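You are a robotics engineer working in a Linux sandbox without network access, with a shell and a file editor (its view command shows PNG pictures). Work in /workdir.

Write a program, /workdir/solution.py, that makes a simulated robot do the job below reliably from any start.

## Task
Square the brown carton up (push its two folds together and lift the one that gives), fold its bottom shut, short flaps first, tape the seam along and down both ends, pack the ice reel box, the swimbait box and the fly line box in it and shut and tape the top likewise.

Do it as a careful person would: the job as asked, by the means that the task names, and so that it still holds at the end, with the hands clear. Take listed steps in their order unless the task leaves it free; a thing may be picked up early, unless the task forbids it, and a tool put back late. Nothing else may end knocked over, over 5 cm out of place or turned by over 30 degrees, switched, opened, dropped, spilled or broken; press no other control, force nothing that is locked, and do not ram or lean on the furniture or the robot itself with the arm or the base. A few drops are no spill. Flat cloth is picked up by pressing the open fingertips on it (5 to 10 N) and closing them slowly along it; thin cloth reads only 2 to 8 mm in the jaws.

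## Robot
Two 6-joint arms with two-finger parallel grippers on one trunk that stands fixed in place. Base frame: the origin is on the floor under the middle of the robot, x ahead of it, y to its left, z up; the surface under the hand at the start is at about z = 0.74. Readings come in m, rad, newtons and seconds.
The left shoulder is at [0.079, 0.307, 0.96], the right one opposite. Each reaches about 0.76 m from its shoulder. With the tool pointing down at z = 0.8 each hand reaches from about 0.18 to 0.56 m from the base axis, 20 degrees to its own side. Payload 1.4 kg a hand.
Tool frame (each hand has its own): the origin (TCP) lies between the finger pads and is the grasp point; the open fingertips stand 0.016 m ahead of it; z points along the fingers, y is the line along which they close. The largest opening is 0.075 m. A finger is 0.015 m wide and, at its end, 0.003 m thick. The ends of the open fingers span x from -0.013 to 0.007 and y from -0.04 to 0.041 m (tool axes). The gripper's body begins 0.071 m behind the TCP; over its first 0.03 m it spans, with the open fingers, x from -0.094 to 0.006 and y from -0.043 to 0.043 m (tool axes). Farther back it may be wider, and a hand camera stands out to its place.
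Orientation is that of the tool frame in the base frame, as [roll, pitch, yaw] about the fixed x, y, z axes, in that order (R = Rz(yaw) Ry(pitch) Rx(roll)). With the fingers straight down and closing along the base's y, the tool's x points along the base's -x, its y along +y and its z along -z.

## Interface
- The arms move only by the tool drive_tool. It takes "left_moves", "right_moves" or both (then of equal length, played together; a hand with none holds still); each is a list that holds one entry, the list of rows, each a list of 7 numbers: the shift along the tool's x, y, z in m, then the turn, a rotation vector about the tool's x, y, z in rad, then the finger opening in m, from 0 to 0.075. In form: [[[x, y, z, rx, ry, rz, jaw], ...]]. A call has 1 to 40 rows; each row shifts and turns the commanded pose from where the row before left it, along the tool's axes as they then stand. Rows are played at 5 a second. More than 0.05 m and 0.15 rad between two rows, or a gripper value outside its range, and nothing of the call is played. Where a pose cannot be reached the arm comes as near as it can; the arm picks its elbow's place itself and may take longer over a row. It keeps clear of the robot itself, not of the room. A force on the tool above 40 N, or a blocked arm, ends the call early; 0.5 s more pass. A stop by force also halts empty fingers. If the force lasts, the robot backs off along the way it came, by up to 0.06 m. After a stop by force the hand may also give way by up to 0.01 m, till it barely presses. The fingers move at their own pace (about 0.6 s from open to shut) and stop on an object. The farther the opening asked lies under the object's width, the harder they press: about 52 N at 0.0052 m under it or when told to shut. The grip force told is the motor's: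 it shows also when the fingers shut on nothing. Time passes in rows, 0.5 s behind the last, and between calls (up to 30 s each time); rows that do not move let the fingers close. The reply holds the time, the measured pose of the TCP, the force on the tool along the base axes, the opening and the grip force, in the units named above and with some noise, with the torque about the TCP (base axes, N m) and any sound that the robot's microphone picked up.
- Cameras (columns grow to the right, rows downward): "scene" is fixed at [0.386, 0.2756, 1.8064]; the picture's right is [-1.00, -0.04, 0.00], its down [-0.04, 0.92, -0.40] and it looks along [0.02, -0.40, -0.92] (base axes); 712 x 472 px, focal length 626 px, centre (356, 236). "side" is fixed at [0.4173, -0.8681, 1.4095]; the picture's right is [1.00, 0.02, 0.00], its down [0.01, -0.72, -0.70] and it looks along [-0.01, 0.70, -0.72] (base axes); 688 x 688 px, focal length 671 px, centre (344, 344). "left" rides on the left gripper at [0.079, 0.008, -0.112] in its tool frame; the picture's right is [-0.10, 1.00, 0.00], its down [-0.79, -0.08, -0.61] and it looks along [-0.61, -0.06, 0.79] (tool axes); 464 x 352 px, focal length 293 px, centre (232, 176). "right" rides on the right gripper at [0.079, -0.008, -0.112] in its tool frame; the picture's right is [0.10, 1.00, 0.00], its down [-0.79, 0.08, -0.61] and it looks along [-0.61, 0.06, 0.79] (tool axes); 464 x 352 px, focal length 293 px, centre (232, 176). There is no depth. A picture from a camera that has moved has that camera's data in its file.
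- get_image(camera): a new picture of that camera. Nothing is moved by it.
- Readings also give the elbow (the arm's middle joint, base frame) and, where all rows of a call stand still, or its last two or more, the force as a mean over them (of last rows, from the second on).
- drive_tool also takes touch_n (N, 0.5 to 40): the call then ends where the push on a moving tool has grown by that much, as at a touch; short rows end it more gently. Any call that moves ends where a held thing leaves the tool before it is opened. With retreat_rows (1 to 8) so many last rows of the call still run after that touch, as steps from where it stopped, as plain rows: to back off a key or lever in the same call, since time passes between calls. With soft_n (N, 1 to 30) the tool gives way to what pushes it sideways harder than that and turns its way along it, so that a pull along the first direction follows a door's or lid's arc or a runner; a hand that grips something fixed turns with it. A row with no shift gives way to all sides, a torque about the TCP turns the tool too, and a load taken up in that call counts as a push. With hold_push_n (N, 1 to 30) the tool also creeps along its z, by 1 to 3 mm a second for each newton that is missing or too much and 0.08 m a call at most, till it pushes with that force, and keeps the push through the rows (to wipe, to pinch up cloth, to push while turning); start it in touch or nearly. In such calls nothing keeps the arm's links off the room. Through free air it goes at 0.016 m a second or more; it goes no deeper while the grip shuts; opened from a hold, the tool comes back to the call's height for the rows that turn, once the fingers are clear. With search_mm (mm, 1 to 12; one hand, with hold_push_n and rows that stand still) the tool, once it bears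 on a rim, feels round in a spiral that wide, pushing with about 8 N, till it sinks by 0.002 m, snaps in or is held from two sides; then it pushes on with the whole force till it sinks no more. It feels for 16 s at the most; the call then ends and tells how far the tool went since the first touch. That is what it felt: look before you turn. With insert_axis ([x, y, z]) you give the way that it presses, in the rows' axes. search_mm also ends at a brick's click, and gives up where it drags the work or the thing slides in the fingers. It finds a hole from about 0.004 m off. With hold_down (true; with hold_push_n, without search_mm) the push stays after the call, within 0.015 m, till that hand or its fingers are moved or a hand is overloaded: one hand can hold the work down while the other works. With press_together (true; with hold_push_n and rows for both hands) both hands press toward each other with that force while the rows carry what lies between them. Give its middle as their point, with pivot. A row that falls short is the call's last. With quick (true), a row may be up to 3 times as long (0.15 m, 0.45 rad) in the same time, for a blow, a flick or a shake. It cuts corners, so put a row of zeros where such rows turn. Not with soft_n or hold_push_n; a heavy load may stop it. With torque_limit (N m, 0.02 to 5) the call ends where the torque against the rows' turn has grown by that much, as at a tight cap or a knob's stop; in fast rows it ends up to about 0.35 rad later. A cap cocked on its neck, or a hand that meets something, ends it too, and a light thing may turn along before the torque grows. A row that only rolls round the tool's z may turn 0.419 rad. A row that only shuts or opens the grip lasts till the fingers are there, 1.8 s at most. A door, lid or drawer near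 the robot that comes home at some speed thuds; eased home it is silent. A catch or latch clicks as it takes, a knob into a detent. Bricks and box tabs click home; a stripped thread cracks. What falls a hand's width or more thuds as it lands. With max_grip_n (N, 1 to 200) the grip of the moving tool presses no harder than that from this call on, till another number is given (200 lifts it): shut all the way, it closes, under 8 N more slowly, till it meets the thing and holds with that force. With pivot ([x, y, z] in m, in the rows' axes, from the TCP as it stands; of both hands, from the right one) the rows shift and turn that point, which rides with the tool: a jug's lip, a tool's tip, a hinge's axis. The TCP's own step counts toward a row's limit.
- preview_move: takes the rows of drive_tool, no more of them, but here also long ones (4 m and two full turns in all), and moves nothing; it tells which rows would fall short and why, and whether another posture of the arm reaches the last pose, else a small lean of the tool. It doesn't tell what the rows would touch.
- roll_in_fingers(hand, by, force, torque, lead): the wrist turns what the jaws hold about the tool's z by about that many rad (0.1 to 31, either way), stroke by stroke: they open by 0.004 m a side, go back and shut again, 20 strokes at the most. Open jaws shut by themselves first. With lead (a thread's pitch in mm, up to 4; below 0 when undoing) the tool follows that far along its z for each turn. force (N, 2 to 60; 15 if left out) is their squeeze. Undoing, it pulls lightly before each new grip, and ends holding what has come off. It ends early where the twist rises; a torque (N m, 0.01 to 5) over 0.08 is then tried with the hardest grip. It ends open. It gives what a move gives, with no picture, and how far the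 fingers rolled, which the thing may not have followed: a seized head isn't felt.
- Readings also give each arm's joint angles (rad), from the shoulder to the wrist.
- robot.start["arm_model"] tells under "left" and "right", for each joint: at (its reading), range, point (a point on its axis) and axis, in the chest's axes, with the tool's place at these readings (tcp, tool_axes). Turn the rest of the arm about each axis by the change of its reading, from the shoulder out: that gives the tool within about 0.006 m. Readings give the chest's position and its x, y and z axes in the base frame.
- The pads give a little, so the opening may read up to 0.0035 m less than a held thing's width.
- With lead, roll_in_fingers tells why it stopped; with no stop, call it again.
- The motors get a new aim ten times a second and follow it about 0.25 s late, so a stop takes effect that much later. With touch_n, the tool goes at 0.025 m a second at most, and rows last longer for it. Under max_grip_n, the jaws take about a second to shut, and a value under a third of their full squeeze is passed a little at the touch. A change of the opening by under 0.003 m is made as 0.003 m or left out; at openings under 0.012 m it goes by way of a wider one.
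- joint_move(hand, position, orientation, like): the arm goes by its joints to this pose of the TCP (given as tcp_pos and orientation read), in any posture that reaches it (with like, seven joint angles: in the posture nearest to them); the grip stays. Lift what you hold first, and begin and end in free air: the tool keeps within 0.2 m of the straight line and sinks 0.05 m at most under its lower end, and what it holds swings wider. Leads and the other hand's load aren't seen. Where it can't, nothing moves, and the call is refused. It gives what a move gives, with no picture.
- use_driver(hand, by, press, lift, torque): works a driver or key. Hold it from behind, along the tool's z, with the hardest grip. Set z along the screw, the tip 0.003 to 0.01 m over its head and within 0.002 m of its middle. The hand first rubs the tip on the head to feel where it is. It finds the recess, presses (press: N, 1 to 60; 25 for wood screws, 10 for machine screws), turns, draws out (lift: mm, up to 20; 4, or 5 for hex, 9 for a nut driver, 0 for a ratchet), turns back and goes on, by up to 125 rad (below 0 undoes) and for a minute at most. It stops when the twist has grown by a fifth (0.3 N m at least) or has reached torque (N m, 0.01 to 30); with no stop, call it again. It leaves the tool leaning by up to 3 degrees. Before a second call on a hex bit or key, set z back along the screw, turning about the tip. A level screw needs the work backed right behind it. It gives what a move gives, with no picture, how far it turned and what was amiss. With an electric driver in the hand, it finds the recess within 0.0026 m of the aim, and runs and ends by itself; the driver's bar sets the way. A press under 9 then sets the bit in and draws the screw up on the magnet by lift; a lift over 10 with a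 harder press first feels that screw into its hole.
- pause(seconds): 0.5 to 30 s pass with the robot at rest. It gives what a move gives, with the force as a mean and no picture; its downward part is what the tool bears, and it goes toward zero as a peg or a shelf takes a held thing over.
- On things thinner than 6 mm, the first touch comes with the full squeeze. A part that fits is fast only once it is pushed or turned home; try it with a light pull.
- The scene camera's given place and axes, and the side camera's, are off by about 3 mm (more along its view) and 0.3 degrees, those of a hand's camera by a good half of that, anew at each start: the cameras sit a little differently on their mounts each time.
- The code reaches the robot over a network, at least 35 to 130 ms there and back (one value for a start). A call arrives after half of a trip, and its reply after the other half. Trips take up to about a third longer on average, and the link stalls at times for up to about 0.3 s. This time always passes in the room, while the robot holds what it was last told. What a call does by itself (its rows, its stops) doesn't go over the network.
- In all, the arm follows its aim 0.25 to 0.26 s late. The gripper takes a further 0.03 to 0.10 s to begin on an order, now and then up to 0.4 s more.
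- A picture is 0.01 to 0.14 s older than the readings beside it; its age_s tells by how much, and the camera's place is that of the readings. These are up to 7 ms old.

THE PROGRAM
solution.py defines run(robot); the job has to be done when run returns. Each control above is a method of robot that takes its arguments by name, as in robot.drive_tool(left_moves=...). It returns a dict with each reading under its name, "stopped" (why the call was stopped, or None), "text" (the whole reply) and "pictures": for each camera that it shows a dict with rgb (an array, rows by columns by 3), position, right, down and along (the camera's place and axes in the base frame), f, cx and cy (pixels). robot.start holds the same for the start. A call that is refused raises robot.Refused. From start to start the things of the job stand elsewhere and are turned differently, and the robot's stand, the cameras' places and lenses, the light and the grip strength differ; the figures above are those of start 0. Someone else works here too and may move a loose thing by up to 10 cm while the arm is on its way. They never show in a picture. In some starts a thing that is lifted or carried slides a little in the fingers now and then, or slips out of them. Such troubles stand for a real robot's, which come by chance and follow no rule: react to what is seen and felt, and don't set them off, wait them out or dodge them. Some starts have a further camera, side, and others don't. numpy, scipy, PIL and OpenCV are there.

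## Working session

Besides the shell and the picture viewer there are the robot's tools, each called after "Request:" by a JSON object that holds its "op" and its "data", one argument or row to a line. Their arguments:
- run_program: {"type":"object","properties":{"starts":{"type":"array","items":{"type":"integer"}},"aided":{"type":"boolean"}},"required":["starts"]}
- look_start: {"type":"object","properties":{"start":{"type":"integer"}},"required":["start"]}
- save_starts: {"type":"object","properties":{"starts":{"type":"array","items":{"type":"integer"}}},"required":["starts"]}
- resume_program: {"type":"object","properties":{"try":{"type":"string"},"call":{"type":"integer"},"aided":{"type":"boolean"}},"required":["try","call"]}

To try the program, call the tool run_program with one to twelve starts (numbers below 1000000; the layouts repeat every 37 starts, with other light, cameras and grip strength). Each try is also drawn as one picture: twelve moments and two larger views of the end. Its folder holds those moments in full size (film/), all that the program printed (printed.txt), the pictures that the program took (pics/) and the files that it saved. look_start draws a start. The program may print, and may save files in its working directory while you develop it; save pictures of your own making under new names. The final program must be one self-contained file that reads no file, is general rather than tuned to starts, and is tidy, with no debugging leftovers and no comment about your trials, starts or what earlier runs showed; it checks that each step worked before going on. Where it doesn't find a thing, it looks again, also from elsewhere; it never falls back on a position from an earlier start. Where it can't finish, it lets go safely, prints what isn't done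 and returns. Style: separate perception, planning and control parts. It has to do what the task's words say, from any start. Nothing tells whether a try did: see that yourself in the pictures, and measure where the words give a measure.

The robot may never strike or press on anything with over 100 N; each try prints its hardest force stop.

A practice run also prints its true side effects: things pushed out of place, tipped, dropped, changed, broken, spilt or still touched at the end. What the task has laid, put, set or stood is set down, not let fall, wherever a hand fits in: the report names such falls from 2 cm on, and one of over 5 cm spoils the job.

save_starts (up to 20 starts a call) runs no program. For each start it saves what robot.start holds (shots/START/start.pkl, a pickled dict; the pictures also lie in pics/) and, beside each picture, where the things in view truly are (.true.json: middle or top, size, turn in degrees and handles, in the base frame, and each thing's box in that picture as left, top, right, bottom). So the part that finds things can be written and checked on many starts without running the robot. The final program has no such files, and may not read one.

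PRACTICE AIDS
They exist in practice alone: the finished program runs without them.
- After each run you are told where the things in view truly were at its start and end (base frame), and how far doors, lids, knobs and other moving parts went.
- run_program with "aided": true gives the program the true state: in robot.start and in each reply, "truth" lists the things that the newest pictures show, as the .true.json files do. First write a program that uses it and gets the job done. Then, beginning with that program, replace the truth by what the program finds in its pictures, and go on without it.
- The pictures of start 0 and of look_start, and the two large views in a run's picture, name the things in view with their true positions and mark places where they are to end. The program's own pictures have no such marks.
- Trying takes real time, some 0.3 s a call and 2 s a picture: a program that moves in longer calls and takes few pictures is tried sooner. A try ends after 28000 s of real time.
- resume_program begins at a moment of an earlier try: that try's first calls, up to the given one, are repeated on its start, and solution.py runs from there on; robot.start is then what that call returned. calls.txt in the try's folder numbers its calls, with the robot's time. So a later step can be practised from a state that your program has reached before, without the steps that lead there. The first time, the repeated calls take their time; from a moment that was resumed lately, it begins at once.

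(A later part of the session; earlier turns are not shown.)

Request:
{"op": "run_program", "data": {
  "starts": [0,1,2,3,4,5],
  "aided": true
}}

```text
start 0: the program ran to its end; ended at 480 s after 263 calls; force stops 0; side effects: none; picture: runs/074_start0/film.png
truly, at the start (base frame, m): brown carton middle [0.421, -0.241, 0.742], turned -97.0 degrees; ice reel box middle [0.646, 0.127, 0.76], turned -164.0 degrees; brown carton inside top [0.376, -0.236, 0.818], turned -97.0 degrees; swimbait box middle [0.503, 0.061, 0.755], turned -95.0 degrees; fly line box middle [0.344, -0.005, 0.757], turned 53.0 degrees; brown carton front bottom flap middle [0.332, -0.231, 0.742], turned to 0.0 degrees (shut 90.0, open 0.0); brown carton left bottom flap middle [0.34, -0.196, 0.748], turned to 0.0 degrees (shut 90.0, open 0.0); brown carton back bottom flap middle [0.315, -0.38, 0.751], turned to 0.0 degrees (shut 90.0, open 0.0); brown carton left wall middle [0.425, -0.206, 0.748], turned to 2.0 degrees (shut 90.0, open 0.0); brown carton right bottom flap middle [0.314, -0.415, 0.744], turned to -0.0 degrees (shut 90.0, open 0.0); brown carton back wall middle [0.403, -0.39, 0.751], turned to 178.0 degrees (shut 90.0, open 0.0); brown carton right wall middle [0.399, -0.425, 0.744], turned to 2.0 degrees (shut 90.0, open 0.0); brown carton left top flap middle [0.509, -0.216, 0.748], turned to 0.0 degrees (shut 90.0, open 0.0); brown carton front top flap middle [0.509, -0.252, 0.742], turned to 0.0 degrees (shut 90.0, open 0.0); brown carton back top flap middle [0.491, -0.401, 0.751], turned to 0.0 degrees (shut 90.0, open 0.0); brown carton right top flap middle [0.483, -0.435, 0.744], turned to -0.0 degrees (shut 90.0, open 0.0)
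truly, at the end (base frame, m): brown carton middle [0.465, -0.091, 0.866], turned 178.0 degrees; ice reel box middle [0.646, 0.127, 0.76], turned -164.0 degrees; brown carton inside top [0.462, -0.167, 0.911], turned 178.0 degrees; swimbait box middle [0.445, 0.225, 0.755], turned -35.0 degrees; fly line box middle [0.314, 0.253, 0.757], turned 85.0 degrees; brown carton back bottom flap middle [0.384, -0.22, 0.955], turned to 1.5 degrees (shut 90.0, open 0.0); brown carton right bottom flap middle [0.313, -0.15, 0.951], turned to -1.3 degrees (shut 90.0, open 0.0); brown carton front bottom flap middle [0.465, -0.09, 0.955], turned to -1.4 degrees (shut 90.0, open 0.0); brown carton left bottom flap middle [0.536, -0.161, 0.951], turned to 1.2 degrees (shut 90.0, open 0.0); brown carton back wall middle [0.384, -0.221, 0.866], turned to 120.4 degrees (shut 90.0, open 0.0); brown carton right wall middle [0.313, -0.15, 0.866], turned to 59.6 degrees (shut 90.0, open 0.0); brown carton left wall middle [0.536, -0.161, 0.866], turned to 59.6 degrees (shut 90.0, open 0.0); brown carton back top flap middle [0.384, -0.221, 0.778], turned to -0.6 degrees (shut 90.0, open 0.0); brown carton right top flap middle [0.313, -0.15, 0.782], turned to 0.0 degrees (shut 90.0, open 0.0); brown carton left top flap middle [0.537, -0.161, 0.782], turned to -0.6 degrees (shut 90.0, open 0.0); brown carton front top flap middle [0.465, -0.091, 0.778], turned to 0.8 degrees (shut 90.0, open 0.0)
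truly, parts that move: brown carton front bottom flap turns from 90 (shut) to 0 (open) degrees: 0 at the start, -3.4 to 0 on the way, -1.4 at the end; brown carton left bottom flap turns from 90 (shut) to 0 (open) degrees: 0 at the start, -2.9 to 6.4 on the way, 1.2 at the end; brown carton back bottom flap turns from 90 (shut) to 0 (open) degrees: 0 at the start, 0 to 2.6 on the way, 1.5 at the end; brown carton left wall turns from 90 (shut) to 0 (open) degrees: 2 at the start, 2 to 135 on the way, 59.6 at the end; brown carton right bottom flap turns from 90 (shut) to 0 (open) degrees: -0 at the start, -1.3 to 1.6 on the way, -1.3 at the end; brown carton back wall turns from 90 (shut) to 0 (open) degrees: 178 at the start, 45 to 178 on the way, 120.4 at the end; brown carton right wall turns from 90 (shut) to 0 (open) degrees: 2 at the start, 2 to 135 on the way, 59.6 at the end; brown carton left top flap turns from 90 (shut) to 0 (open) degrees: 0 at the start, -5.6 to 0 on the way, -0.6 at the end
FAILED 5 folding the bottom's short flaps ^^^^^^^^
  File "solution.py", line 2356, in achieve
    raise Stuck("too many attempts have failed")
<run_path>.Stuck: too many attempts have failed

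start 1: the program ran to its end; ended at 220 s after 121 calls; force stops 0; side effects: none; picture: runs/074_start1/film.png
truly, at the start (base frame, m): brown carton middle [0.393, -0.163, 0.742], turned -74.0 degrees; ice reel box middle [0.383, 0.038, 0.76], turned 133.0 degrees; brown carton inside top [0.35, -0.175, 0.818], turned -74.0 degrees; swimbait box middle [0.361, 0.17, 0.755], turned 70.0 degrees; fly line box middle [0.556, 0.131, 0.757], turned 63.0 degrees; brown carton back bottom flap middle [0.349, -0.331, 0.751], turned to 0.0 degrees (shut 90.0, open 0.0); brown carton back wall middle [0.434, -0.307, 0.751], turned to 178.0 degrees (shut 90.0, open 0.0); brown carton front bottom flap middle [0.308, -0.187, 0.742], turned to 0.0 degrees (shut 90.0, open 0.0); brown carton right bottom flap middle [0.362, -0.364, 0.744], turned to -0.0 degrees (shut 90.0, open 0.0); brown carton right wall middle [0.444, -0.341, 0.744], turned to 2.0 degrees (shut 90.0, open 0.0); brown carton left bottom flap middle [0.302, -0.152, 0.748], turned to 0.0 degrees (shut 90.0, open 0.0); brown carton left wall middle [0.383, -0.129, 0.748], turned to 2.0 degrees (shut 90.0, open 0.0); brown carton back top flap middle [0.52, -0.282, 0.751], turned to 0.0 degrees (shut 90.0, open 0.0); brown carton front top flap middle [0.479, -0.138, 0.742], turned to 0.0 degrees (shut 90.0, open 0.0); brown carton right top flap middle [0.525, -0.317, 0.744], turned to -0.0 degrees (shut 90.0, open 0.0); brown carton left top flap middle [0.465, -0.106, 0.748], turned to 0.0 degrees (shut 90.0, open 0.0)
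truly, at the end (base frame, m): brown carton middle [0.416, -0.094, 0.742], turned -106.0 degrees; ice reel box middle [0.319, 0.222, 0.76], turned 134.0 degrees; swimbait box middle [0.421, 0.244, 0.755], turned 131.0 degrees; fly line box middle [0.473, 0.345, 0.757], turned 123.0 degrees; brown carton right wall middle [0.382, -0.208, 0.818], turned to 84.5 degrees (shut 90.0, open 0.0); brown carton right bottom flap middle [0.301, -0.184, 0.818], turned to -0.0 degrees (shut 90.0, open 0.0); red tape gun middle [0.464, -0.546, 0.769], turned 10.0 degrees; brown carton right top flap middle [0.464, -0.232, 0.818], turned to 0.0 degrees (shut 90.0, open 0.0); brown carton back wall middle [0.412, -0.108, 0.895], turned to 95.5 degrees (shut 90.0, open 0.0); brown carton back bottom flap middle [0.326, -0.083, 0.895], turned to 0.0 degrees (shut 90.0, open 0.0); brown carton back top flap middle [0.497, -0.133, 0.895], turned to 0.0 degrees (shut 90.0, open 0.0); brown carton left bottom flap middle [0.364, 0.03, 0.819], turned to -0.0 degrees (shut 90.0, open 0.0)
truly, parts that move: brown carton back bottom flap turns from 90 (shut) to 0 (open) degrees: 0 at the start, 0 to 0 on the way, 0 at the end; brown carton back wall turns from 90 (shut) to 0 (open) degrees: 178 at the start, 45 to 178 on the way, 95.5 at the end; brown carton front bottom flap turns from 90 (shut) to 0 (open) degrees: 0 at the start, 0 to 0 on the way, 0 at the end; brown carton right bottom flap turns from 90 (shut) to 0 (open) degrees: -0 at the start, -0 to -0 on the way, -0 at the end; brown carton right wall turns from 90 (shut) to 0 (open) degrees: 2 at the start, 2 to 135 on the way, 84.5 at the end; brown carton left bottom flap turns from 90 (shut) to 0 (open) degrees: 0 at the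 start, 0 to 0 on the way, -0 at the end; brown carton left wall turns from 90 (shut) to 0 (open) degrees: 2 at the start, 2 to 135 on the way, 84.5 at the end; brown carton back top flap turns from 90 (shut) to 0 (open) degrees: 0 at the start, 0 to 0 on the way, 0 at the end
trying again: the arms find no way to move the carton
trying again: the arms find no way to move the carton
trying again: the arms find no way to move the carton
trying again: the arms find no way to move the carton
FAILED 4 standing the carton bottom up ^^^^^^^^
  File "solution.py", line 2356, in achieve
    raise Stuck("too many attempts have failed")
<run_path>.Stuck: too many attempts have failed

start 2: the program ran to its end; ended at 582 s after 337 calls; force stops 0; side effects: order gun is still touched; picture: runs/074_start2/film.png
truly, at the start (base frame, m): brown carton middle [0.327, -0.194, 0.742], turned -59.0 degrees; ice reel box middle [0.359, 0.145, 0.76], turned -146.0 degrees; brown carton inside top [0.289, -0.216, 0.818], turned -59.0 degrees; swimbait box middle [0.218, 0.112, 0.755], turned -65.0 degrees; fly line box middle [0.562, 0.115, 0.757], turned -133.0 degrees; brown carton left wall middle [0.309, -0.163, 0.748], turned to 2.0 degrees (shut 90.0, open 0.0); brown carton left bottom flap middle [0.237, -0.207, 0.748], turned to 0.0 degrees (shut 90.0, open 0.0); brown carton left top flap middle [0.382, -0.12, 0.748], turned to 0.0 degrees (shut 90.0, open 0.0); brown carton front bottom flap middle [0.251, -0.239, 0.742], turned to 0.0 degrees (shut 90.0, open 0.0); brown carton front top flap middle [0.404, -0.148, 0.742], turned to 0.0 degrees (shut 90.0, open 0.0); brown carton back wall middle [0.404, -0.322, 0.751], turned to 178.0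 degrees (shut 90.0, open 0.0); brown carton back bottom flap middle [0.328, -0.368, 0.751], turned to 0.0 degrees (shut 90.0, open 0.0); brown carton back top flap middle [0.481, -0.277, 0.751], turned to 0.0 degrees (shut 90.0, open 0.0); brown carton right wall middle [0.423, -0.352, 0.744], turned to 2.0 degrees (shut 90.0, open 0.0); brown carton right bottom flap middle [0.35, -0.396, 0.744], turned to -0.0 degrees (shut 90.0, open 0.0); brown carton right top flap middle [0.495, -0.309, 0.744], turned to -0.0 degrees (shut 90.0, open 0.0)
truly, at the end (base frame, m): brown carton middle [0.47, -0.145, 0.866], turned 140.0 degrees; ice reel box middle [0.393, 0.22, 0.76], turned 128.0 degrees; swimbait box middle [0.296, 0.324, 0.755], turned 84.0 degrees; fly line box middle [0.445, 0.344, 0.757], turned 168.0 degrees; red tape gun middle [0.564, -0.331, 1.051], turned -17.0 degrees; brown carton front bottom flap middle [0.451, -0.166, 0.943], turned to 47.5 degrees (shut 90.0, open 0.0); brown carton back bottom flap middle [0.384, -0.236, 0.943], turned to 47.6 degrees (shut 90.0, open 0.0); brown carton left bottom flap middle [0.475, -0.248, 0.914], turned to 89.4 degrees (shut 90.0, open 0.0); brown carton right bottom flap middle [0.36, -0.155, 0.913], turned to 89.8 degrees (shut 90.0, open 0.0); brown carton left wall middle [0.503, -0.274, 0.866], turned to 87.4 degrees (shut 90.0, open 0.0); brown carton back wall middle [0.365, -0.258, 0.866], turned to 92.6 degrees (shut 90.0, open 0.0); brown carton right wall middle [0.332, -0.129, 0.866], turned to 87.4 degrees (shut 90.0, open 0.0); carton leaflet middle [0.695, -0.232, 0.873], turned -97.0 degrees; brown carton left top flap middle [0.503, -0.274, 0.782], turned to 0.0 degrees (shut 90.0, open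 0.0); brown carton front top flap middle [0.469, -0.146, 0.778], turned to 2.1 degrees (shut 90.0, open 0.0); brown carton back top flap middle [0.365, -0.257, 0.778], turned to 0.5 degrees (shut 90.0, open 0.0)
truly, parts that move: brown carton left wall turns from 90 (shut) to 0 (open) degrees: 2 at the start, 2 to 135 on the way, 87.4 at the end; brown carton left bottom flap turns from 90 (shut) to 0 (open) degrees: 0 at the start, -2.8 to 148.3 on the way, 89.4 at the end; brown carton left top flap turns from 90 (shut) to 0 (open) degrees: 0 at the start, 0 to 0 on the way, 0 at the end; brown carton front bottom flap turns from 90 (shut) to 0 (open) degrees: 0 at the start, -4.3 to 84.4 on the way, 47.5 at the end; brown carton front top flap turns from 90 (shut) to 0 (open) degrees: 0 at the start, 0 to 4.4 on the way, 2.1 at the end; brown carton back wall turns from 90 (shut) to 0 (open) degrees: 178 at the start, 45 to 178 on the way, 92.6 at the end; brown carton back bottom flap turns from 90 (shut) to 0 (open) degrees: 0 at the start, -0.5 to 84.2 on the way, 47.6 at the end; brown carton back top flap turns from 90 (shut) to 0 (open) degrees: 0 at the start, -1.4 to 3.7 on the way, 0.5 at the end
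FAILED 7 taping the bottom  after(s, r, *a, **k); return r
                         ~~~~~^^^^^^^^^^^^^^^
TypeError: after_load() got an unexpected keyword argument 'from_aside'

start 3: the program ran to its end; ended at 199 s after 101 calls; force stops 0; side effects: none; picture: runs/074_start3/film.png
truly, at the start (base frame, m): brown carton middle [0.522, -0.019, 0.742], turned -105.0 degrees; ice reel box middle [0.389, 0.238, 0.76], turned 14.0 degrees; brown carton inside top [0.479, -0.007, 0.818], turned -105.0 degrees; swimbait box middle [0.551, 0.292, 0.755], turned -155.0 degrees; fly line box middle [0.743, 0.189, 0.757], turned 152.0 degrees; brown carton back bottom flap middle [0.396, -0.14, 0.751], turned to 0.0 degrees (shut 90.0, open 0.0); brown carton right bottom flap middle [0.391, -0.175, 0.744], turned to -0.0 degrees (shut 90.0, open 0.0); brown carton front bottom flap middle [0.436, 0.005, 0.742], turned to 0.0 degrees (shut 90.0, open 0.0); brown carton left bottom flap middle [0.449, 0.038, 0.748], turned to 0.0 degrees (shut 90.0, open 0.0); brown carton back wall middle [0.482, -0.163, 0.751], turned to 178.0 degrees (shut 90.0, open 0.0); brown carton right wall middle [0.472, -0.197, 0.744], turned to 2.0 degrees (shut 90.0, open 0.0); brown carton left wall middle [0.531, 0.015, 0.748], turned to 2.0 degrees (shut 90.0, open 0.0); brown carton back top flap middle [0.567, -0.187, 0.751], turned to 0.0 degrees (shut 90.0, open 0.0); brown carton right top flap middle [0.554, -0.22, 0.744], turned to -0.0 degrees (shut 90.0, open 0.0); brown carton front top flap middle [0.607, -0.043, 0.742], turned to 0.0 degrees (shut 90.0, open 0.0); brown carton left top flap middle [0.613, -0.008, 0.748], turned to 0.0 degrees (shut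 90.0, open 0.0)
truly, at the end (base frame, m): brown carton middle [0.418, -0.075, 0.742], turned -105.0 degrees; ice reel box middle [0.389, 0.238, 0.76], turned 14.0 degrees; swimbait box middle [0.551, 0.292, 0.755], turned -155.0 degrees; fly line box middle [0.743, 0.189, 0.757], turned 152.0 degrees; brown carton right bottom flap middle [0.306, -0.169, 0.818], turned to 0.0 degrees (shut 90.0, open 0.0); brown carton right wall middle [0.388, -0.19, 0.818], turned to 84.5 degrees (shut 90.0, open 0.0); brown carton left bottom flap middle [0.362, 0.048, 0.819], turned to -0.0 degrees (shut 90.0, open 0.0); red tape gun middle [0.514, -0.396, 0.769], turned 10.0 degrees
truly, parts that move: brown carton back bottom flap turns from 90 (shut) to 0 (open) degrees: 0 at the start, 0 to 0 on the way, 0 at the end; brown carton right bottom flap turns from 90 (shut) to 0 (open) degrees: -0 at the start, -0 to -0 on the way, 0 at the end; brown carton front bottom flap turns from 90 (shut) to 0 (open) degrees: 0 at the start, 0 to 0.2 on the way, 0.2 at the end; brown carton left bottom flap turns from 90 (shut) to 0 (open) degrees: 0 at the start, 0 to 0 on the way, -0 at the end; brown carton back wall turns from 90 (shut) to 0 (open) degrees: 178 at the start, 45 to 178 on the way, 95.5 at the end; brown carton right wall turns from 90 (shut) to 0 (open) degrees: 2 at the start, 2 to 135 on the way, 84.5 at the end; brown carton left wall turns from 90 (shut) to 0 (open) degrees: 2 at the start, 2 to 135 on the way, 84.5 at the end; brown carton back top flap turns from 90 (shut) to 0 (open) degrees: 0 at the start, 0 to 0 on the way, 0 at the end
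trying again: the arms find no way to move the carton
trying again: the arms find no way to move the carton
trying again: the arms find no way to move the carton
trying again: the arms find no way to move the carton
FAILED 4 standing the carton bottom up ^^^^^^^^
  File "solution.py", line 2356, in achieve
    raise Stuck("too many attempts have failed")
<run_path>.Stuck: too many attempts have failed

start 4: the program ran to its end; ended at 228 s after 129 calls; force stops 0; side effects: none; picture: runs/074_start4/film.png
truly, at the start (base frame, m): brown carton middle [0.342, -0.228, 0.742], turned -72.0 degrees; ice reel box middle [0.275, -0.032, 0.76], turned 180.0 degrees; brown carton inside top [0.299, -0.242, 0.818], turned -72.0 degrees; swimbait box middle [0.41, 0.169, 0.755], turned -56.0 degrees; fly line box middle [0.445, 0.015, 0.757], turned 175.0 degrees; brown carton back bottom flap middle [0.303, -0.398, 0.751], turned to 0.0 degrees (shut 90.0, open 0.0); brown carton back wall middle [0.388, -0.371, 0.751], turned to 178.0 degrees (shut 90.0, open 0.0); brown carton front bottom flap middle [0.257, -0.255, 0.742], turned to 0.0 degrees (shut 90.0, open 0.0); brown carton right bottom flap middle [0.318, -0.43, 0.744], turned to -0.0 degrees (shut 90.0, open 0.0); brown carton right wall middle [0.399, -0.404, 0.744], turned to 2.0 degrees (shut 90.0, open 0.0); brown carton left bottom flap middle [0.25, -0.221, 0.748], turned to 0.0 degrees (shut 90.0, open 0.0); brown carton left wall middle [0.331, -0.195, 0.748], turned to 2.0 degrees (shut 90.0, open 0.0); brown carton back top flap middle [0.472, -0.343, 0.751], turned to 0.0 degrees (shut 90.0, open 0.0); brown carton front top flap middle [0.426, -0.201, 0.742], turned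 to 0.0 degrees (shut 90.0, open 0.0); brown carton right top flap middle [0.479, -0.378, 0.744], turned to -0.0 degrees (shut 90.0, open 0.0); brown carton left top flap middle [0.412, -0.169, 0.748], turned to 0.0 degrees (shut 90.0, open 0.0)
truly, at the end (base frame, m): brown carton middle [0.404, -0.077, 0.742], turned -97.0 degrees; ice reel box middle [0.298, 0.244, 0.76], turned 118.0 degrees; brown carton inside top [0.36, -0.072, 0.818], turned -97.0 degrees; fly line box middle [0.399, 0.298, 0.757], turned 175.0 degrees; brown carton right bottom flap middle [0.307, -0.176, 0.819], turned to 0.0 degrees (shut 90.0, open 0.0); brown carton right wall middle [0.392, -0.185, 0.819], turned to 92.1 degrees (shut 90.0, open 0.0); brown carton back bottom flap middle [0.317, -0.061, 0.895], turned to 0.0 degrees (shut 90.0, open 0.0); brown carton back wall middle [0.405, -0.072, 0.895], turned to 87.9 degrees (shut 90.0, open 0.0); brown carton right top flap middle [0.476, -0.195, 0.819], turned to 0.0 degrees (shut 90.0, open 0.0); brown carton back top flap middle [0.493, -0.082, 0.895], turned to 0.0 degrees (shut 90.0, open 0.0); brown carton left bottom flap middle [0.333, 0.047, 0.819], turned to -0.0 degrees (shut 90.0, open 0.0); red tape gun middle [0.414, -0.596, 0.769], turned 10.0 degrees; brown carton left wall middle [0.418, 0.037, 0.819], turned to 92.1 degrees (shut 90.0, open 0.0)
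truly, parts that move: brown carton back bottom flap turns from 90 (shut) to 0 (open) degrees: 0 at the start, 0 to 0 on the way, 0 at the end; brown carton back wall turns from 90 (shut) to 0 (open) degrees: 178 at the start, 45 to 178 on the way, 87.9 at the end; brown carton front bottom flap turns from 90 (shut) to 0 (open) degrees: 0 at the start, 0 to 0.1 on the way, 0.1 at the end; brown carton right bottom flap turns from 90 (shut) to 0 (open) degrees: -0 at the start, -0 to -0 on the way, 0 at the end; brown carton right wall turns from 90 (shut) to 0 (open) degrees: 2 at the start, 2 to 135 on the way, 92.1 at the end; brown carton left bottom flap turns from 90 (shut) to 0 (open) degrees: 0 at the start, 0 to 0 on the way, -0 at the end; brown carton left wall turns from 90 (shut) to 0 (open) degrees: 2 at the start, 2 to 135 on the way, 92.1 at the end; brown carton back top flap turns from 90 (shut) to 0 (open) degrees: 0 at the start, 0 to 0 on the way, 0 at the end
trying again: the arms find no way to move the carton
trying again: the arms find no way to move the carton
trying again: the arms find no way to move the carton
trying again: the arms find no way to move the carton
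FAILED 4 standing the carton bottom up ^^^^^^^^
  File "solution.py", line 2356, in achieve
    raise Stuck("too many attempts have failed")
<run_path>.Stuck: too many attempts have failed

start 5: the program ran to its end; ended at 266 s after 131 calls; force stops 0; side effects: none; picture: runs/074_start5/film.png
truly, at the start (base frame, m): brown carton middle [0.411, -0.037, 0.742], turned -76.0 degrees; ice reel box middle [0.404, 0.22, 0.76], turned -75.0 degrees; brown carton inside top [0.367, -0.048, 0.818], turned -76.0 degrees; swimbait box middle [0.392, 0.356, 0.755], turned 152.0 degrees; fly line box middle [0.561, 0.262, 0.757], turned 23.0 degrees; brown carton left bottom flap middle [0.32, -0.024, 0.748], turned to 0.0 degrees (shut 90.0, open 0.0); brown carton front bottom flap middle [0.325, -0.059, 0.742], turned to 0.0 degrees (shut 90.0, open 0.0); brown carton left wall middle [0.402, -0.003, 0.748], turned to 2.0 degrees (shut 90.0, open 0.0); brown carton back bottom flap middle [0.362, -0.205, 0.751], turned to 0.0 degrees (shut 90.0, open 0.0); brown carton left top flap middle [0.484, 0.018, 0.748], turned to 0.0 degrees (shut 90.0, open 0.0); brown carton back wall middle [0.448, -0.183, 0.751], turned to 178.0 degrees (shut 90.0, open 0.0); brown carton right bottom flap middle [0.374, -0.238, 0.744], turned to -0.0 degrees (shut 90.0, open 0.0); brown carton front top flap middle [0.497, -0.015, 0.742], turned to 0.0 degrees (shut 90.0, open 0.0); brown carton right wall middle [0.456, -0.217, 0.744], turned to 2.0 degrees (shut 90.0, open 0.0); brown carton back top flap middle [0.534, -0.161, 0.751], turned to 0.0 degrees (shut 90.0, open 0.0); brown carton right top flap middle [0.539, -0.196, 0.744], turned to -0.0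 degrees (shut 90.0, open 0.0)
truly, at the end (base frame, m): brown carton middle [0.378, -0.047, 0.742], turned -107.0 degrees; ice reel box middle [0.404, 0.22, 0.76], turned -75.0 degrees; swimbait box middle [0.392, 0.356, 0.755], turned 152.0 degrees; fly line box middle [0.561, 0.262, 0.757], turned 23.0 degrees; red tape gun middle [0.414, -0.396, 0.769], turned 10.0 degrees; brown carton right wall middle [0.342, -0.166, 0.817], turned to 80.7 degrees (shut 90.0, open 0.0); brown carton right bottom flap middle [0.261, -0.142, 0.817], turned to 0.0 degrees (shut 90.0, open 0.0); brown carton right top flap middle [0.424, -0.19, 0.817], turned to 0.0 degrees (shut 90.0, open 0.0); brown carton back wall middle [0.371, -0.07, 0.894], turned to 99.3 degrees (shut 90.0, open 0.0); brown carton left bottom flap middle [0.325, 0.073, 0.818], turned to -0.0 degrees (shut 90.0, open 0.0); brown carton back bottom flap middle [0.286, -0.045, 0.894], turned to 0.0 degrees (shut 90.0, open 0.0); brown carton back top flap middle [0.456, -0.096, 0.894], turned to 0.0 degrees (shut 90.0, open 0.0); brown carton left wall middle [0.406, 0.049, 0.818], turned to 80.7 degrees (shut 90.0, open 0.0)
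truly, parts that move: brown carton left bottom flap turns from 90 (shut) to 0 (open) degrees: 0 at the start, 0 to 0 on the way, -0 at the end; brown carton front bottom flap turns from 90 (shut) to 0 (open) degrees: 0 at the start, 0 to 0.1 on the way, 0.1 at the end; brown carton left wall turns from 90 (shut) to 0 (open) degrees: 2 at the start, 2 to 135 on the way, 80.7 at the end; brown carton back bottom flap turns from 90 (shut) to 0 (open) degrees: 0 at the start, 0 to 0 on the way, 0 at the end; brown carton left top flap turns from 90 (shut) to 0 (open) degrees: 0 at the start, 0 to 0.7 on the way, 0.7 at the end; brown carton back wall turns from 90 (shut) to 0 (open) degrees: 178 at the start, 45 to 178 on the way, 99.3 at the end; brown carton right bottom flap turns from 90 (shut) to 0 (open) degrees: -0 at the start, -0 to -0 on the way, 0 at the end; brown carton front top flap turns from 90 (shut) to 0 (open) degrees: 0 at the start, 0 to 0 on the way, 0 at the end
trying again: right hand out of reach, approached as far as the arm can: row 4 (row 4: the arm would meet the robot's body; short by 0.011 m and 0.0 rad)
trying again: right hand out of reach, approached as far as the arm can: row 3 (row 3: the arm would meet the robot's body; short by 0.004 m and 0.0 rad)
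trying again: right hand out of reach, approached as far as the arm can: row 4 (row 4: the arm would meet the robot's body; short by 0.01 m and 0.0 rad)
trying again: right hand out of reach, approached as far as the arm can: row 3 (row 3: the arm would meet the robot's body; short by 0.004 m and 0.0 rad)
FAILED 4 standing the carton bottom up ^^^^^^^^
  File "solution.py", line 2356, in achieve
    raise Stuck("too many attempts have failed")
<run_path>.Stuck: too many attempts have failed
```

```bash
cd /workdir; ls; ls runs | tail -20; wc -l src/*; cat dev/wrap.py
```

```text
dev
exp
old
pics
runs
shots
solution.py
src
start0
v
060_start0
061_start7
062_start0
063_start7
064_start7
065_start7
066_start7
067_start7
068_start7
069_start7
070_start7
071_start7
072_start7
073_start7
074_start0
074_start1
074_start2
074_start3
074_start4
074_start5
   122 src/10_geometry.py
    88 src/20_arm.py
   200 src/22_shapes.py
   115 src/25_clearance.py
   196 src/30_vision.py
   282 src/32_finding.py
   143 src/40_scene.py
    80 src/42_plan_looks.py
   118 src/43_plan_flat.py
   147 src/44_plan_flaps.py
   101 src/45_plan_carry.py
   118 src/46_plan_items.py
    74 src/47_plan_gun.py
   121 src/48_plan_tape.py
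    78 src/49_plan_places.py
   167 src/60_rig.py
   166 src/62_lookout.py
   410 src/70_job.py
  2726 total

# ======================= development wrapper (not part of the program) =======================
import pickle, sys, types, glob, time, traceback, os, builtins
np.set_printoptions(precision=3, suppress=True, linewidth=220)
class Dev:
    truth = {}; fresh = (); calls = 0; clock = 0; log = None; job = None; nview = 0
def dlog(*a):
    print(f'[{Dev.calls} {Dev.clock:.0f}s]', *a, file=Dev.log, flush=True)
class Spy:
    def __init__(s, robot):
        s.robot = robot; s.start = robot.start; s.Refused = robot.Refused; s.note(robot.start)
        if NO_SIDE and 'side' in s.start.get('pictures', {}):
            s.start = dict(s.start); s.start['pictures'] = {k: v for k, v in s.start['pictures'].items() if k != 'side'}
    def note(s, r):
        Dev.clock = r.get('clock', Dev.clock)
        for t in r.get('truth') or []:
            n = t['name'].replace('red ', ''); o = Dev.truth.get(n)
            if o and (n in ITEMS or n == GUN) and n not in [v[0] for v in (Dev.job.rig.held.values() if Dev.job else ())] and (np.linalg.norm(np.subtract(t['centre'], o['centre'])) > .004 or abs(t['yaw'] - o['yaw']) > 3):
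                dlog('   MOVED', n, o['centre'], o['yaw'], '->', t['centre'], t['yaw'], t['tilt'])
        for t in r.get('truth') or []: Dev.truth[t['name'].replace('brown carton ', '').replace('red ', '')] = t
        Dev.fresh = [t['name'].replace('brown carton ', '').replace('red ', '') for t in r.get('truth') or []]
    def __getattr__(s, name):
        def call(**kw):
            r = getattr(s.robot, name)(**kw); Dev.calls += 1; s.note(r)
            if name != 'get_image':
                ex = [l for l in r['text'].split('\n') if l and not l.startswith(('left_', 'right_', 'clock', 'chest', 'left joints', 'right joints', 'stops so far'))]
                if ex: dlog('   !', ex)
            return r
        return call
def state():
    T = Dev.truth
    if 'brown carton' not in T: return ''
    g = lambda n: (f"{T[n]['now']:.0f}" + ('' if n in Dev.fresh else '?')) if n in T else '-'
    c = T['brown carton']
    return f"w{g('right wall')} b " + ' '.join(g(n + ' bottom flap') for n in ('left', 'right', 'front', 'back')) + ' t ' + ' '.join(g(n + ' top flap') for n in ('left', 'right', 'front', 'back')) + f" @{c['centre'][0]:.3f},{c['centre'][1]:.3f},{c['centre'][2]:.3f} y{c['yaw']:.0f} t{c['tilt']:.0f}"
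def xyy(f): return f"({f[0,3]:.3f},{f[1,3]:.3f},{f[2,3]:.3f},{heading(f[:3,0])/DEG:.0f})"
def error(thing):
    T = Dev.truth
    if thing.name not in T: return 'no truth'
    t = T[thing.name]; stale = '' if thing.name in Dev.fresh else '(stale)'
    if thing.name == CARTON:
        mine = [thing.blocks()[k].frame[:3, 3] for k in (6, 9)]
        e = min((m - t['centre'] for m in mine), key=np.linalg.norm)
        ax = np.array(T['front bottom flap']['axis']) if 'front bottom flap' in T else swung(X, Y, t['yaw'] * DEG)
        return f"err{(1000*e).round(1)} {wrap(heading(thing.frame[:3,0])-heading(ax),np.pi)/DEG:+.1f}d lean{thing.lean/DEG:.1f} up{(thing.upper/DEG).round()} {stale} {state()}"
    return f"err{(1000*(thing.frame[:3,3]-t['centre'])).round(1)} {wrap(heading(thing.frame[:3,0])-t['yaw']*DEG,2*np.pi if thing.name==GUN else np.pi)/DEG:+.1f}d tilt{t['tilt']} {stale}"
def caller(skip=('follow', 'play', 'f', 'travel', 'look', 'rest', 'make_way')):
    f = sys._getframe(2); names = []
    while f and f.f_code.co_name in skip: names.append(f.f_code.co_name); f = f.f_back
    return f'{f.f_code.co_name}:{f.f_lineno}' + ('>travel' if 'travel' in names else '')
def patch(cls, name, after):
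    old = getattr(cls, name)
    def f(s, *a, **k):
        r = old(s, *a, **k); after(s, r, *a, **k); return r
    setattr(cls, name, f)
def true_blocks():
    out = {}
    for n, t in Dev.truth.items():
        if 'pivot' in t:
            c, a = np.array(t['centre']), unit(np.array(t['axis'], float)); o = c - t['pivot']; o = unit(o - a * (o @ a))
            short = n.split()[0] in ('left', 'right')
            size = (FLAP, (0.143 if short else 0.213), BOARD) if 'flap' in n else ((0.15, 0.0934, BOARD) if short else (0.22, 0.101, BOARD))
            out[''.join(w[0] for w in n.split()) + ('' if n in Dev.fresh else '?')] = Block(pose(c, np.column_stack([o, a, cross(o, a)])), size)
        elif n in ITEMS and t['tilt'] < 10: out[n[:3]] = Block(upright(vec(*t['centre']), t['yaw'] * DEG), ITEMS[n][1])
        elif n == GUN and t['tilt'] < 10:
            for k, b in enumerate(moved(upright(vec(*t['centre']), t['yaw'] * DEG), tape_gun().solids)): out[f'gun{min(k,2)}' + "'" * (k - 2)] = b
    out['table'] = TABLE_BLOCK
    return out
def contacts(rig, h, near=.003):
    balls = rig.balls(h); o = ''
    for n, b in true_blocks().items():
        if h in rig.held and n[:3] in rig.held[h][0]: continue
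        d = b.distance(balls[:, :3]) - balls[:, 3]
        for g, sl in (('f', FINGERS), ('P', PALM), ('L', LINKS), ('H', slice(59, None))):
            if len(d[sl]) and d[sl].min() < near: k = d[sl].argmin(); o += f" {g}{k % 15 if g == 'f' else k}:{n}{1000*d[sl].min():+.0f}"
    return o
def after_follow(s, r, paths, *a, **k):
    o = caller()
    for h in paths:
        d = inverse(s.sent[h]) @ read_pose(s.reading, h)
        o += f" | {h[0]}{s.at(h)[:3,3]} e{(1000*(read_pose(s.reading,h)[:3,3]-s.sent[h][:3,3])).round()} {np.linalg.norm(rotvec_of(d))/DEG:.1f}d F{s.force(h).round()} g{1000*s.gap(h):.0f}{contacts(s, h)}"
        if h in s.held and s.held[h][0] in Dev.fresh:
            n, g = s.held[h]; f = s.at(h) @ inverse(g); o += f" held{(1000 * (np.array(Dev.truth[n]['centre']) - f[:3, 3]) @ s.at(h)[:3, :3]).round()}"
    dlog(o, '' if 'travel' in o else state())
patch(Rig, 'follow', after_follow)
_follow = Rig.follow
def f(s, paths, *a, **k):
    who = caller().split(':')[0]; n = len(next(iter(paths.values())))
    if who not in SPLIT.split(',') or n < 4 or 'travel' in caller(): return _follow(s, paths, *a, **k)
    for i in range(0, n, 2):
        r = _follow(s, {h: p[i:i + 2] for h, p in paths.items()}, *a, **k)
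        if KEEP_VIEWS:
            c = 'side' if 'side' in s.calibration.cameras else 'scene'
            cv2.imwrite(f'snap_{Dev.calls:04d}.png', np.asarray(s.robot.get_image(camera=c)['pictures'][c]['rgb'], np.uint8)[..., ::-1])
    return r
Rig.follow = f
patch(Rig, 'set_fingers', lambda s, r, h, *a, **k: dlog('fingers', h, f"{1000*s.gap(h):.1f}mm {s.reading[h+'_gripper_force']}N"))
patch(Rig, 'pause', lambda s, r, *a: dlog('pause', a, state()))
patch(Lookout, 'locate', lambda s, r, name, views, *a: dlog('LOC', name, xyy(r.frame), [v.camera[:2] for v in views], error(r)))
patch(Lookout, 'search', lambda s, r, thing, *a: dlog('FOUND', r.name, xyy(r.frame), error(r)))
patch(Lookout, 'inspect_flaps', lambda s, r, *a: dlog('FLAPS', xyy(s.scene.carton.frame), error(s.scene.carton)))
patch(Calibration, 'fit', lambda s, r, *a: dlog('CAL', r.hits, r.shown, (s.values[:12] / DEG).round(1), error(r.thing)))
_view_init = View.__init__
def view_init(s, camera, picture, calibration, arms):
    _view_init(s, camera, picture, calibration, arms)
    s.recipe = (int(np.asarray(picture['rgb'], np.int64).sum()), {k: v for k, v in picture.items() if k != 'rgb'}, [np.float32(a) for a in arms])
View.__init__ = view_init
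def keep(kind, *what):
    with open('fits.pkl', 'ab') as h: Dump(h).dump((Dev.calls, kind, dict(Dev.truth), *what))
_refined = refined
def after_load(s, g, hand, *a):
    n = s.rig.held[hand][0]; t = Dev.truth.get(n); f = s.scene.things[n].frame; o = ''
    if t:
        o = f"err{(1000*(f[:3,3]-t['centre']) @ f[:3,:3]).round(1)}"
        if n == GUN: o += f" handle{(1000*(apply(f,HANDLE)-t['handles'][0]) @ f[:3,:3]).round(1)}"
    dlog('LOAD', n, g[:3, 3].round(4), g[:3, 2].round(3), o, '' if n in Dev.fresh else '(stale)')
patch(Lookout, 'inspect_load', after_load)
def refined(views, thing, *a):
    fit = _refined(views, thing, *a)
    if sys._getframe(1).f_code.co_name in ('glance', '<genexpr>', 'inspect_flaps', 'inspect_load') and sys._getframe(2).f_code.co_name != 'find':
        dlog('   fit', thing.name, fit.hits, fit.shown, f'{fit.share:.2f}'); keep('refined', views, thing, a, fit.thing)
    return fit
_find = find
def find(views, thing, *a):
    fit = _find(views, thing, *a); dlog('   find', thing.name, fit.hits, fit.shown, f'{fit.share:.2f}', len(views)); keep('find', views, thing, a, fit.thing); return fit
class Dump(pickle.Pickler):
    def persistent_id(s, o):
        if isinstance(o, Spy): return 'robot'
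        if isinstance(o, View): return ('view', o.camera, o.frame, *o.recipe)
        if isinstance(o, (type, types.FunctionType)) and globals().get(o.__name__) is o: return o.__name__
    def reducer_override(s, o):
        if globals().get(type(o).__name__) is type(o) and hasattr(o, '__dict__') and type(o).__module__ == Dev.__module__: return (object.__new__, (type(o),), o.__dict__)
        return NotImplemented
def dump(o, f):
    with open(f, 'wb') as h: Dump(h).dump(o)
    np.savetxt(f[:-3] + 'key', state_key(o[0].rig.reading))
def state_key(r): return vec(r['clock'] / 1000, *r['left_tcp_pos'], *r['right_tcp_pos'], *r['left_joint angles'], *r['right_joint angles'])
def undump(f, robot=None):
    class U(pickle.Unpickler):
        def persistent_load(s, p): return robot if p == 'robot' else globals()[p]
    return U(open(f, 'rb')).load()
def run(robot):
    Dev.log = open('log.txt', 'w'); spy = Spy(robot); first = 0; t0 = time.time()
    if robot.start['clock'] > 0:
        f = os.environ.get('STATE') or RESUME
        if not f.endswith('pkl'):
            f = min(glob.glob('/workdir/runs/*/state_*.key'), key=lambda p: np.abs(np.loadtxt(p) - state_key(robot.start)).sum())[:-3] + 'pkl'
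            print('state', f[14:], np.abs(np.loadtxt(f[:-3] + 'key') - state_key(robot.start)).sum().round(3))
        job, first, Dev.calls, Dev.truth = undump(f, spy); job.rig.reading = robot.start if 'left_tcp_pos' in robot.start else job.rig.reading
        Dev.fresh = (); job.rig.__dict__.setdefault('fallen', set())
    else: job = Job(spy)
    Dev.job = job
    for k, (name, step) in enumerate(job.steps()):
        if k < first: continue
        if k >= STOP_BEFORE: break
        job.rig.pause(0.5); dump((job, k, Dev.calls, Dev.truth), f'state_{k}.pkl'); dlog('=====', k, name, f'real={time.time()-t0:.0f}')
        try: step()
        except Exception:
            traceback.print_exc(file=Dev.log); print('FAILED', k, name, traceback.format_exc()[-150:]); return
    job.rig.pause(0.5); dump((job, k + (k < STOP_BEFORE), Dev.calls, Dev.truth), f'state_{k + (k < STOP_BEFORE)}.pkl')
    print(f'end call {Dev.calls} t={Dev.clock:.0f} real={time.time()-t0:.0f}', state())
_print = builtins.print
def print(*a, **k):
    _print(*a, **k)
    if 'file' not in k and Dev.log: _print('PRINT', *a, file=Dev.log, flush=True)
def revive(robot, f):
    """For experiments at any call: the job of an earlier state, with the hands where they are now."""
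    Dev.log = open('log.txt', 'w'); spy = Spy(robot)
    job, _, _, truth = undump('/workdir/runs/' + f, spy); Dev.truth = {**truth, **Dev.truth}; Dev.job = job; rig = job.rig; rig.__dict__.setdefault("fallen", set())
    rig.reading = robot.start if 'left_tcp_pos' in robot.start else spy.pause(seconds=.5)
    rig.sent = {h: read_pose(rig.reading, h) for h in HANDS}
    rig.openings = {h: 0 if rig.reading[h + '_gripper_force'] > 2 else min(rig.gap(h), OPEN) for h in HANDS}
    return job
```

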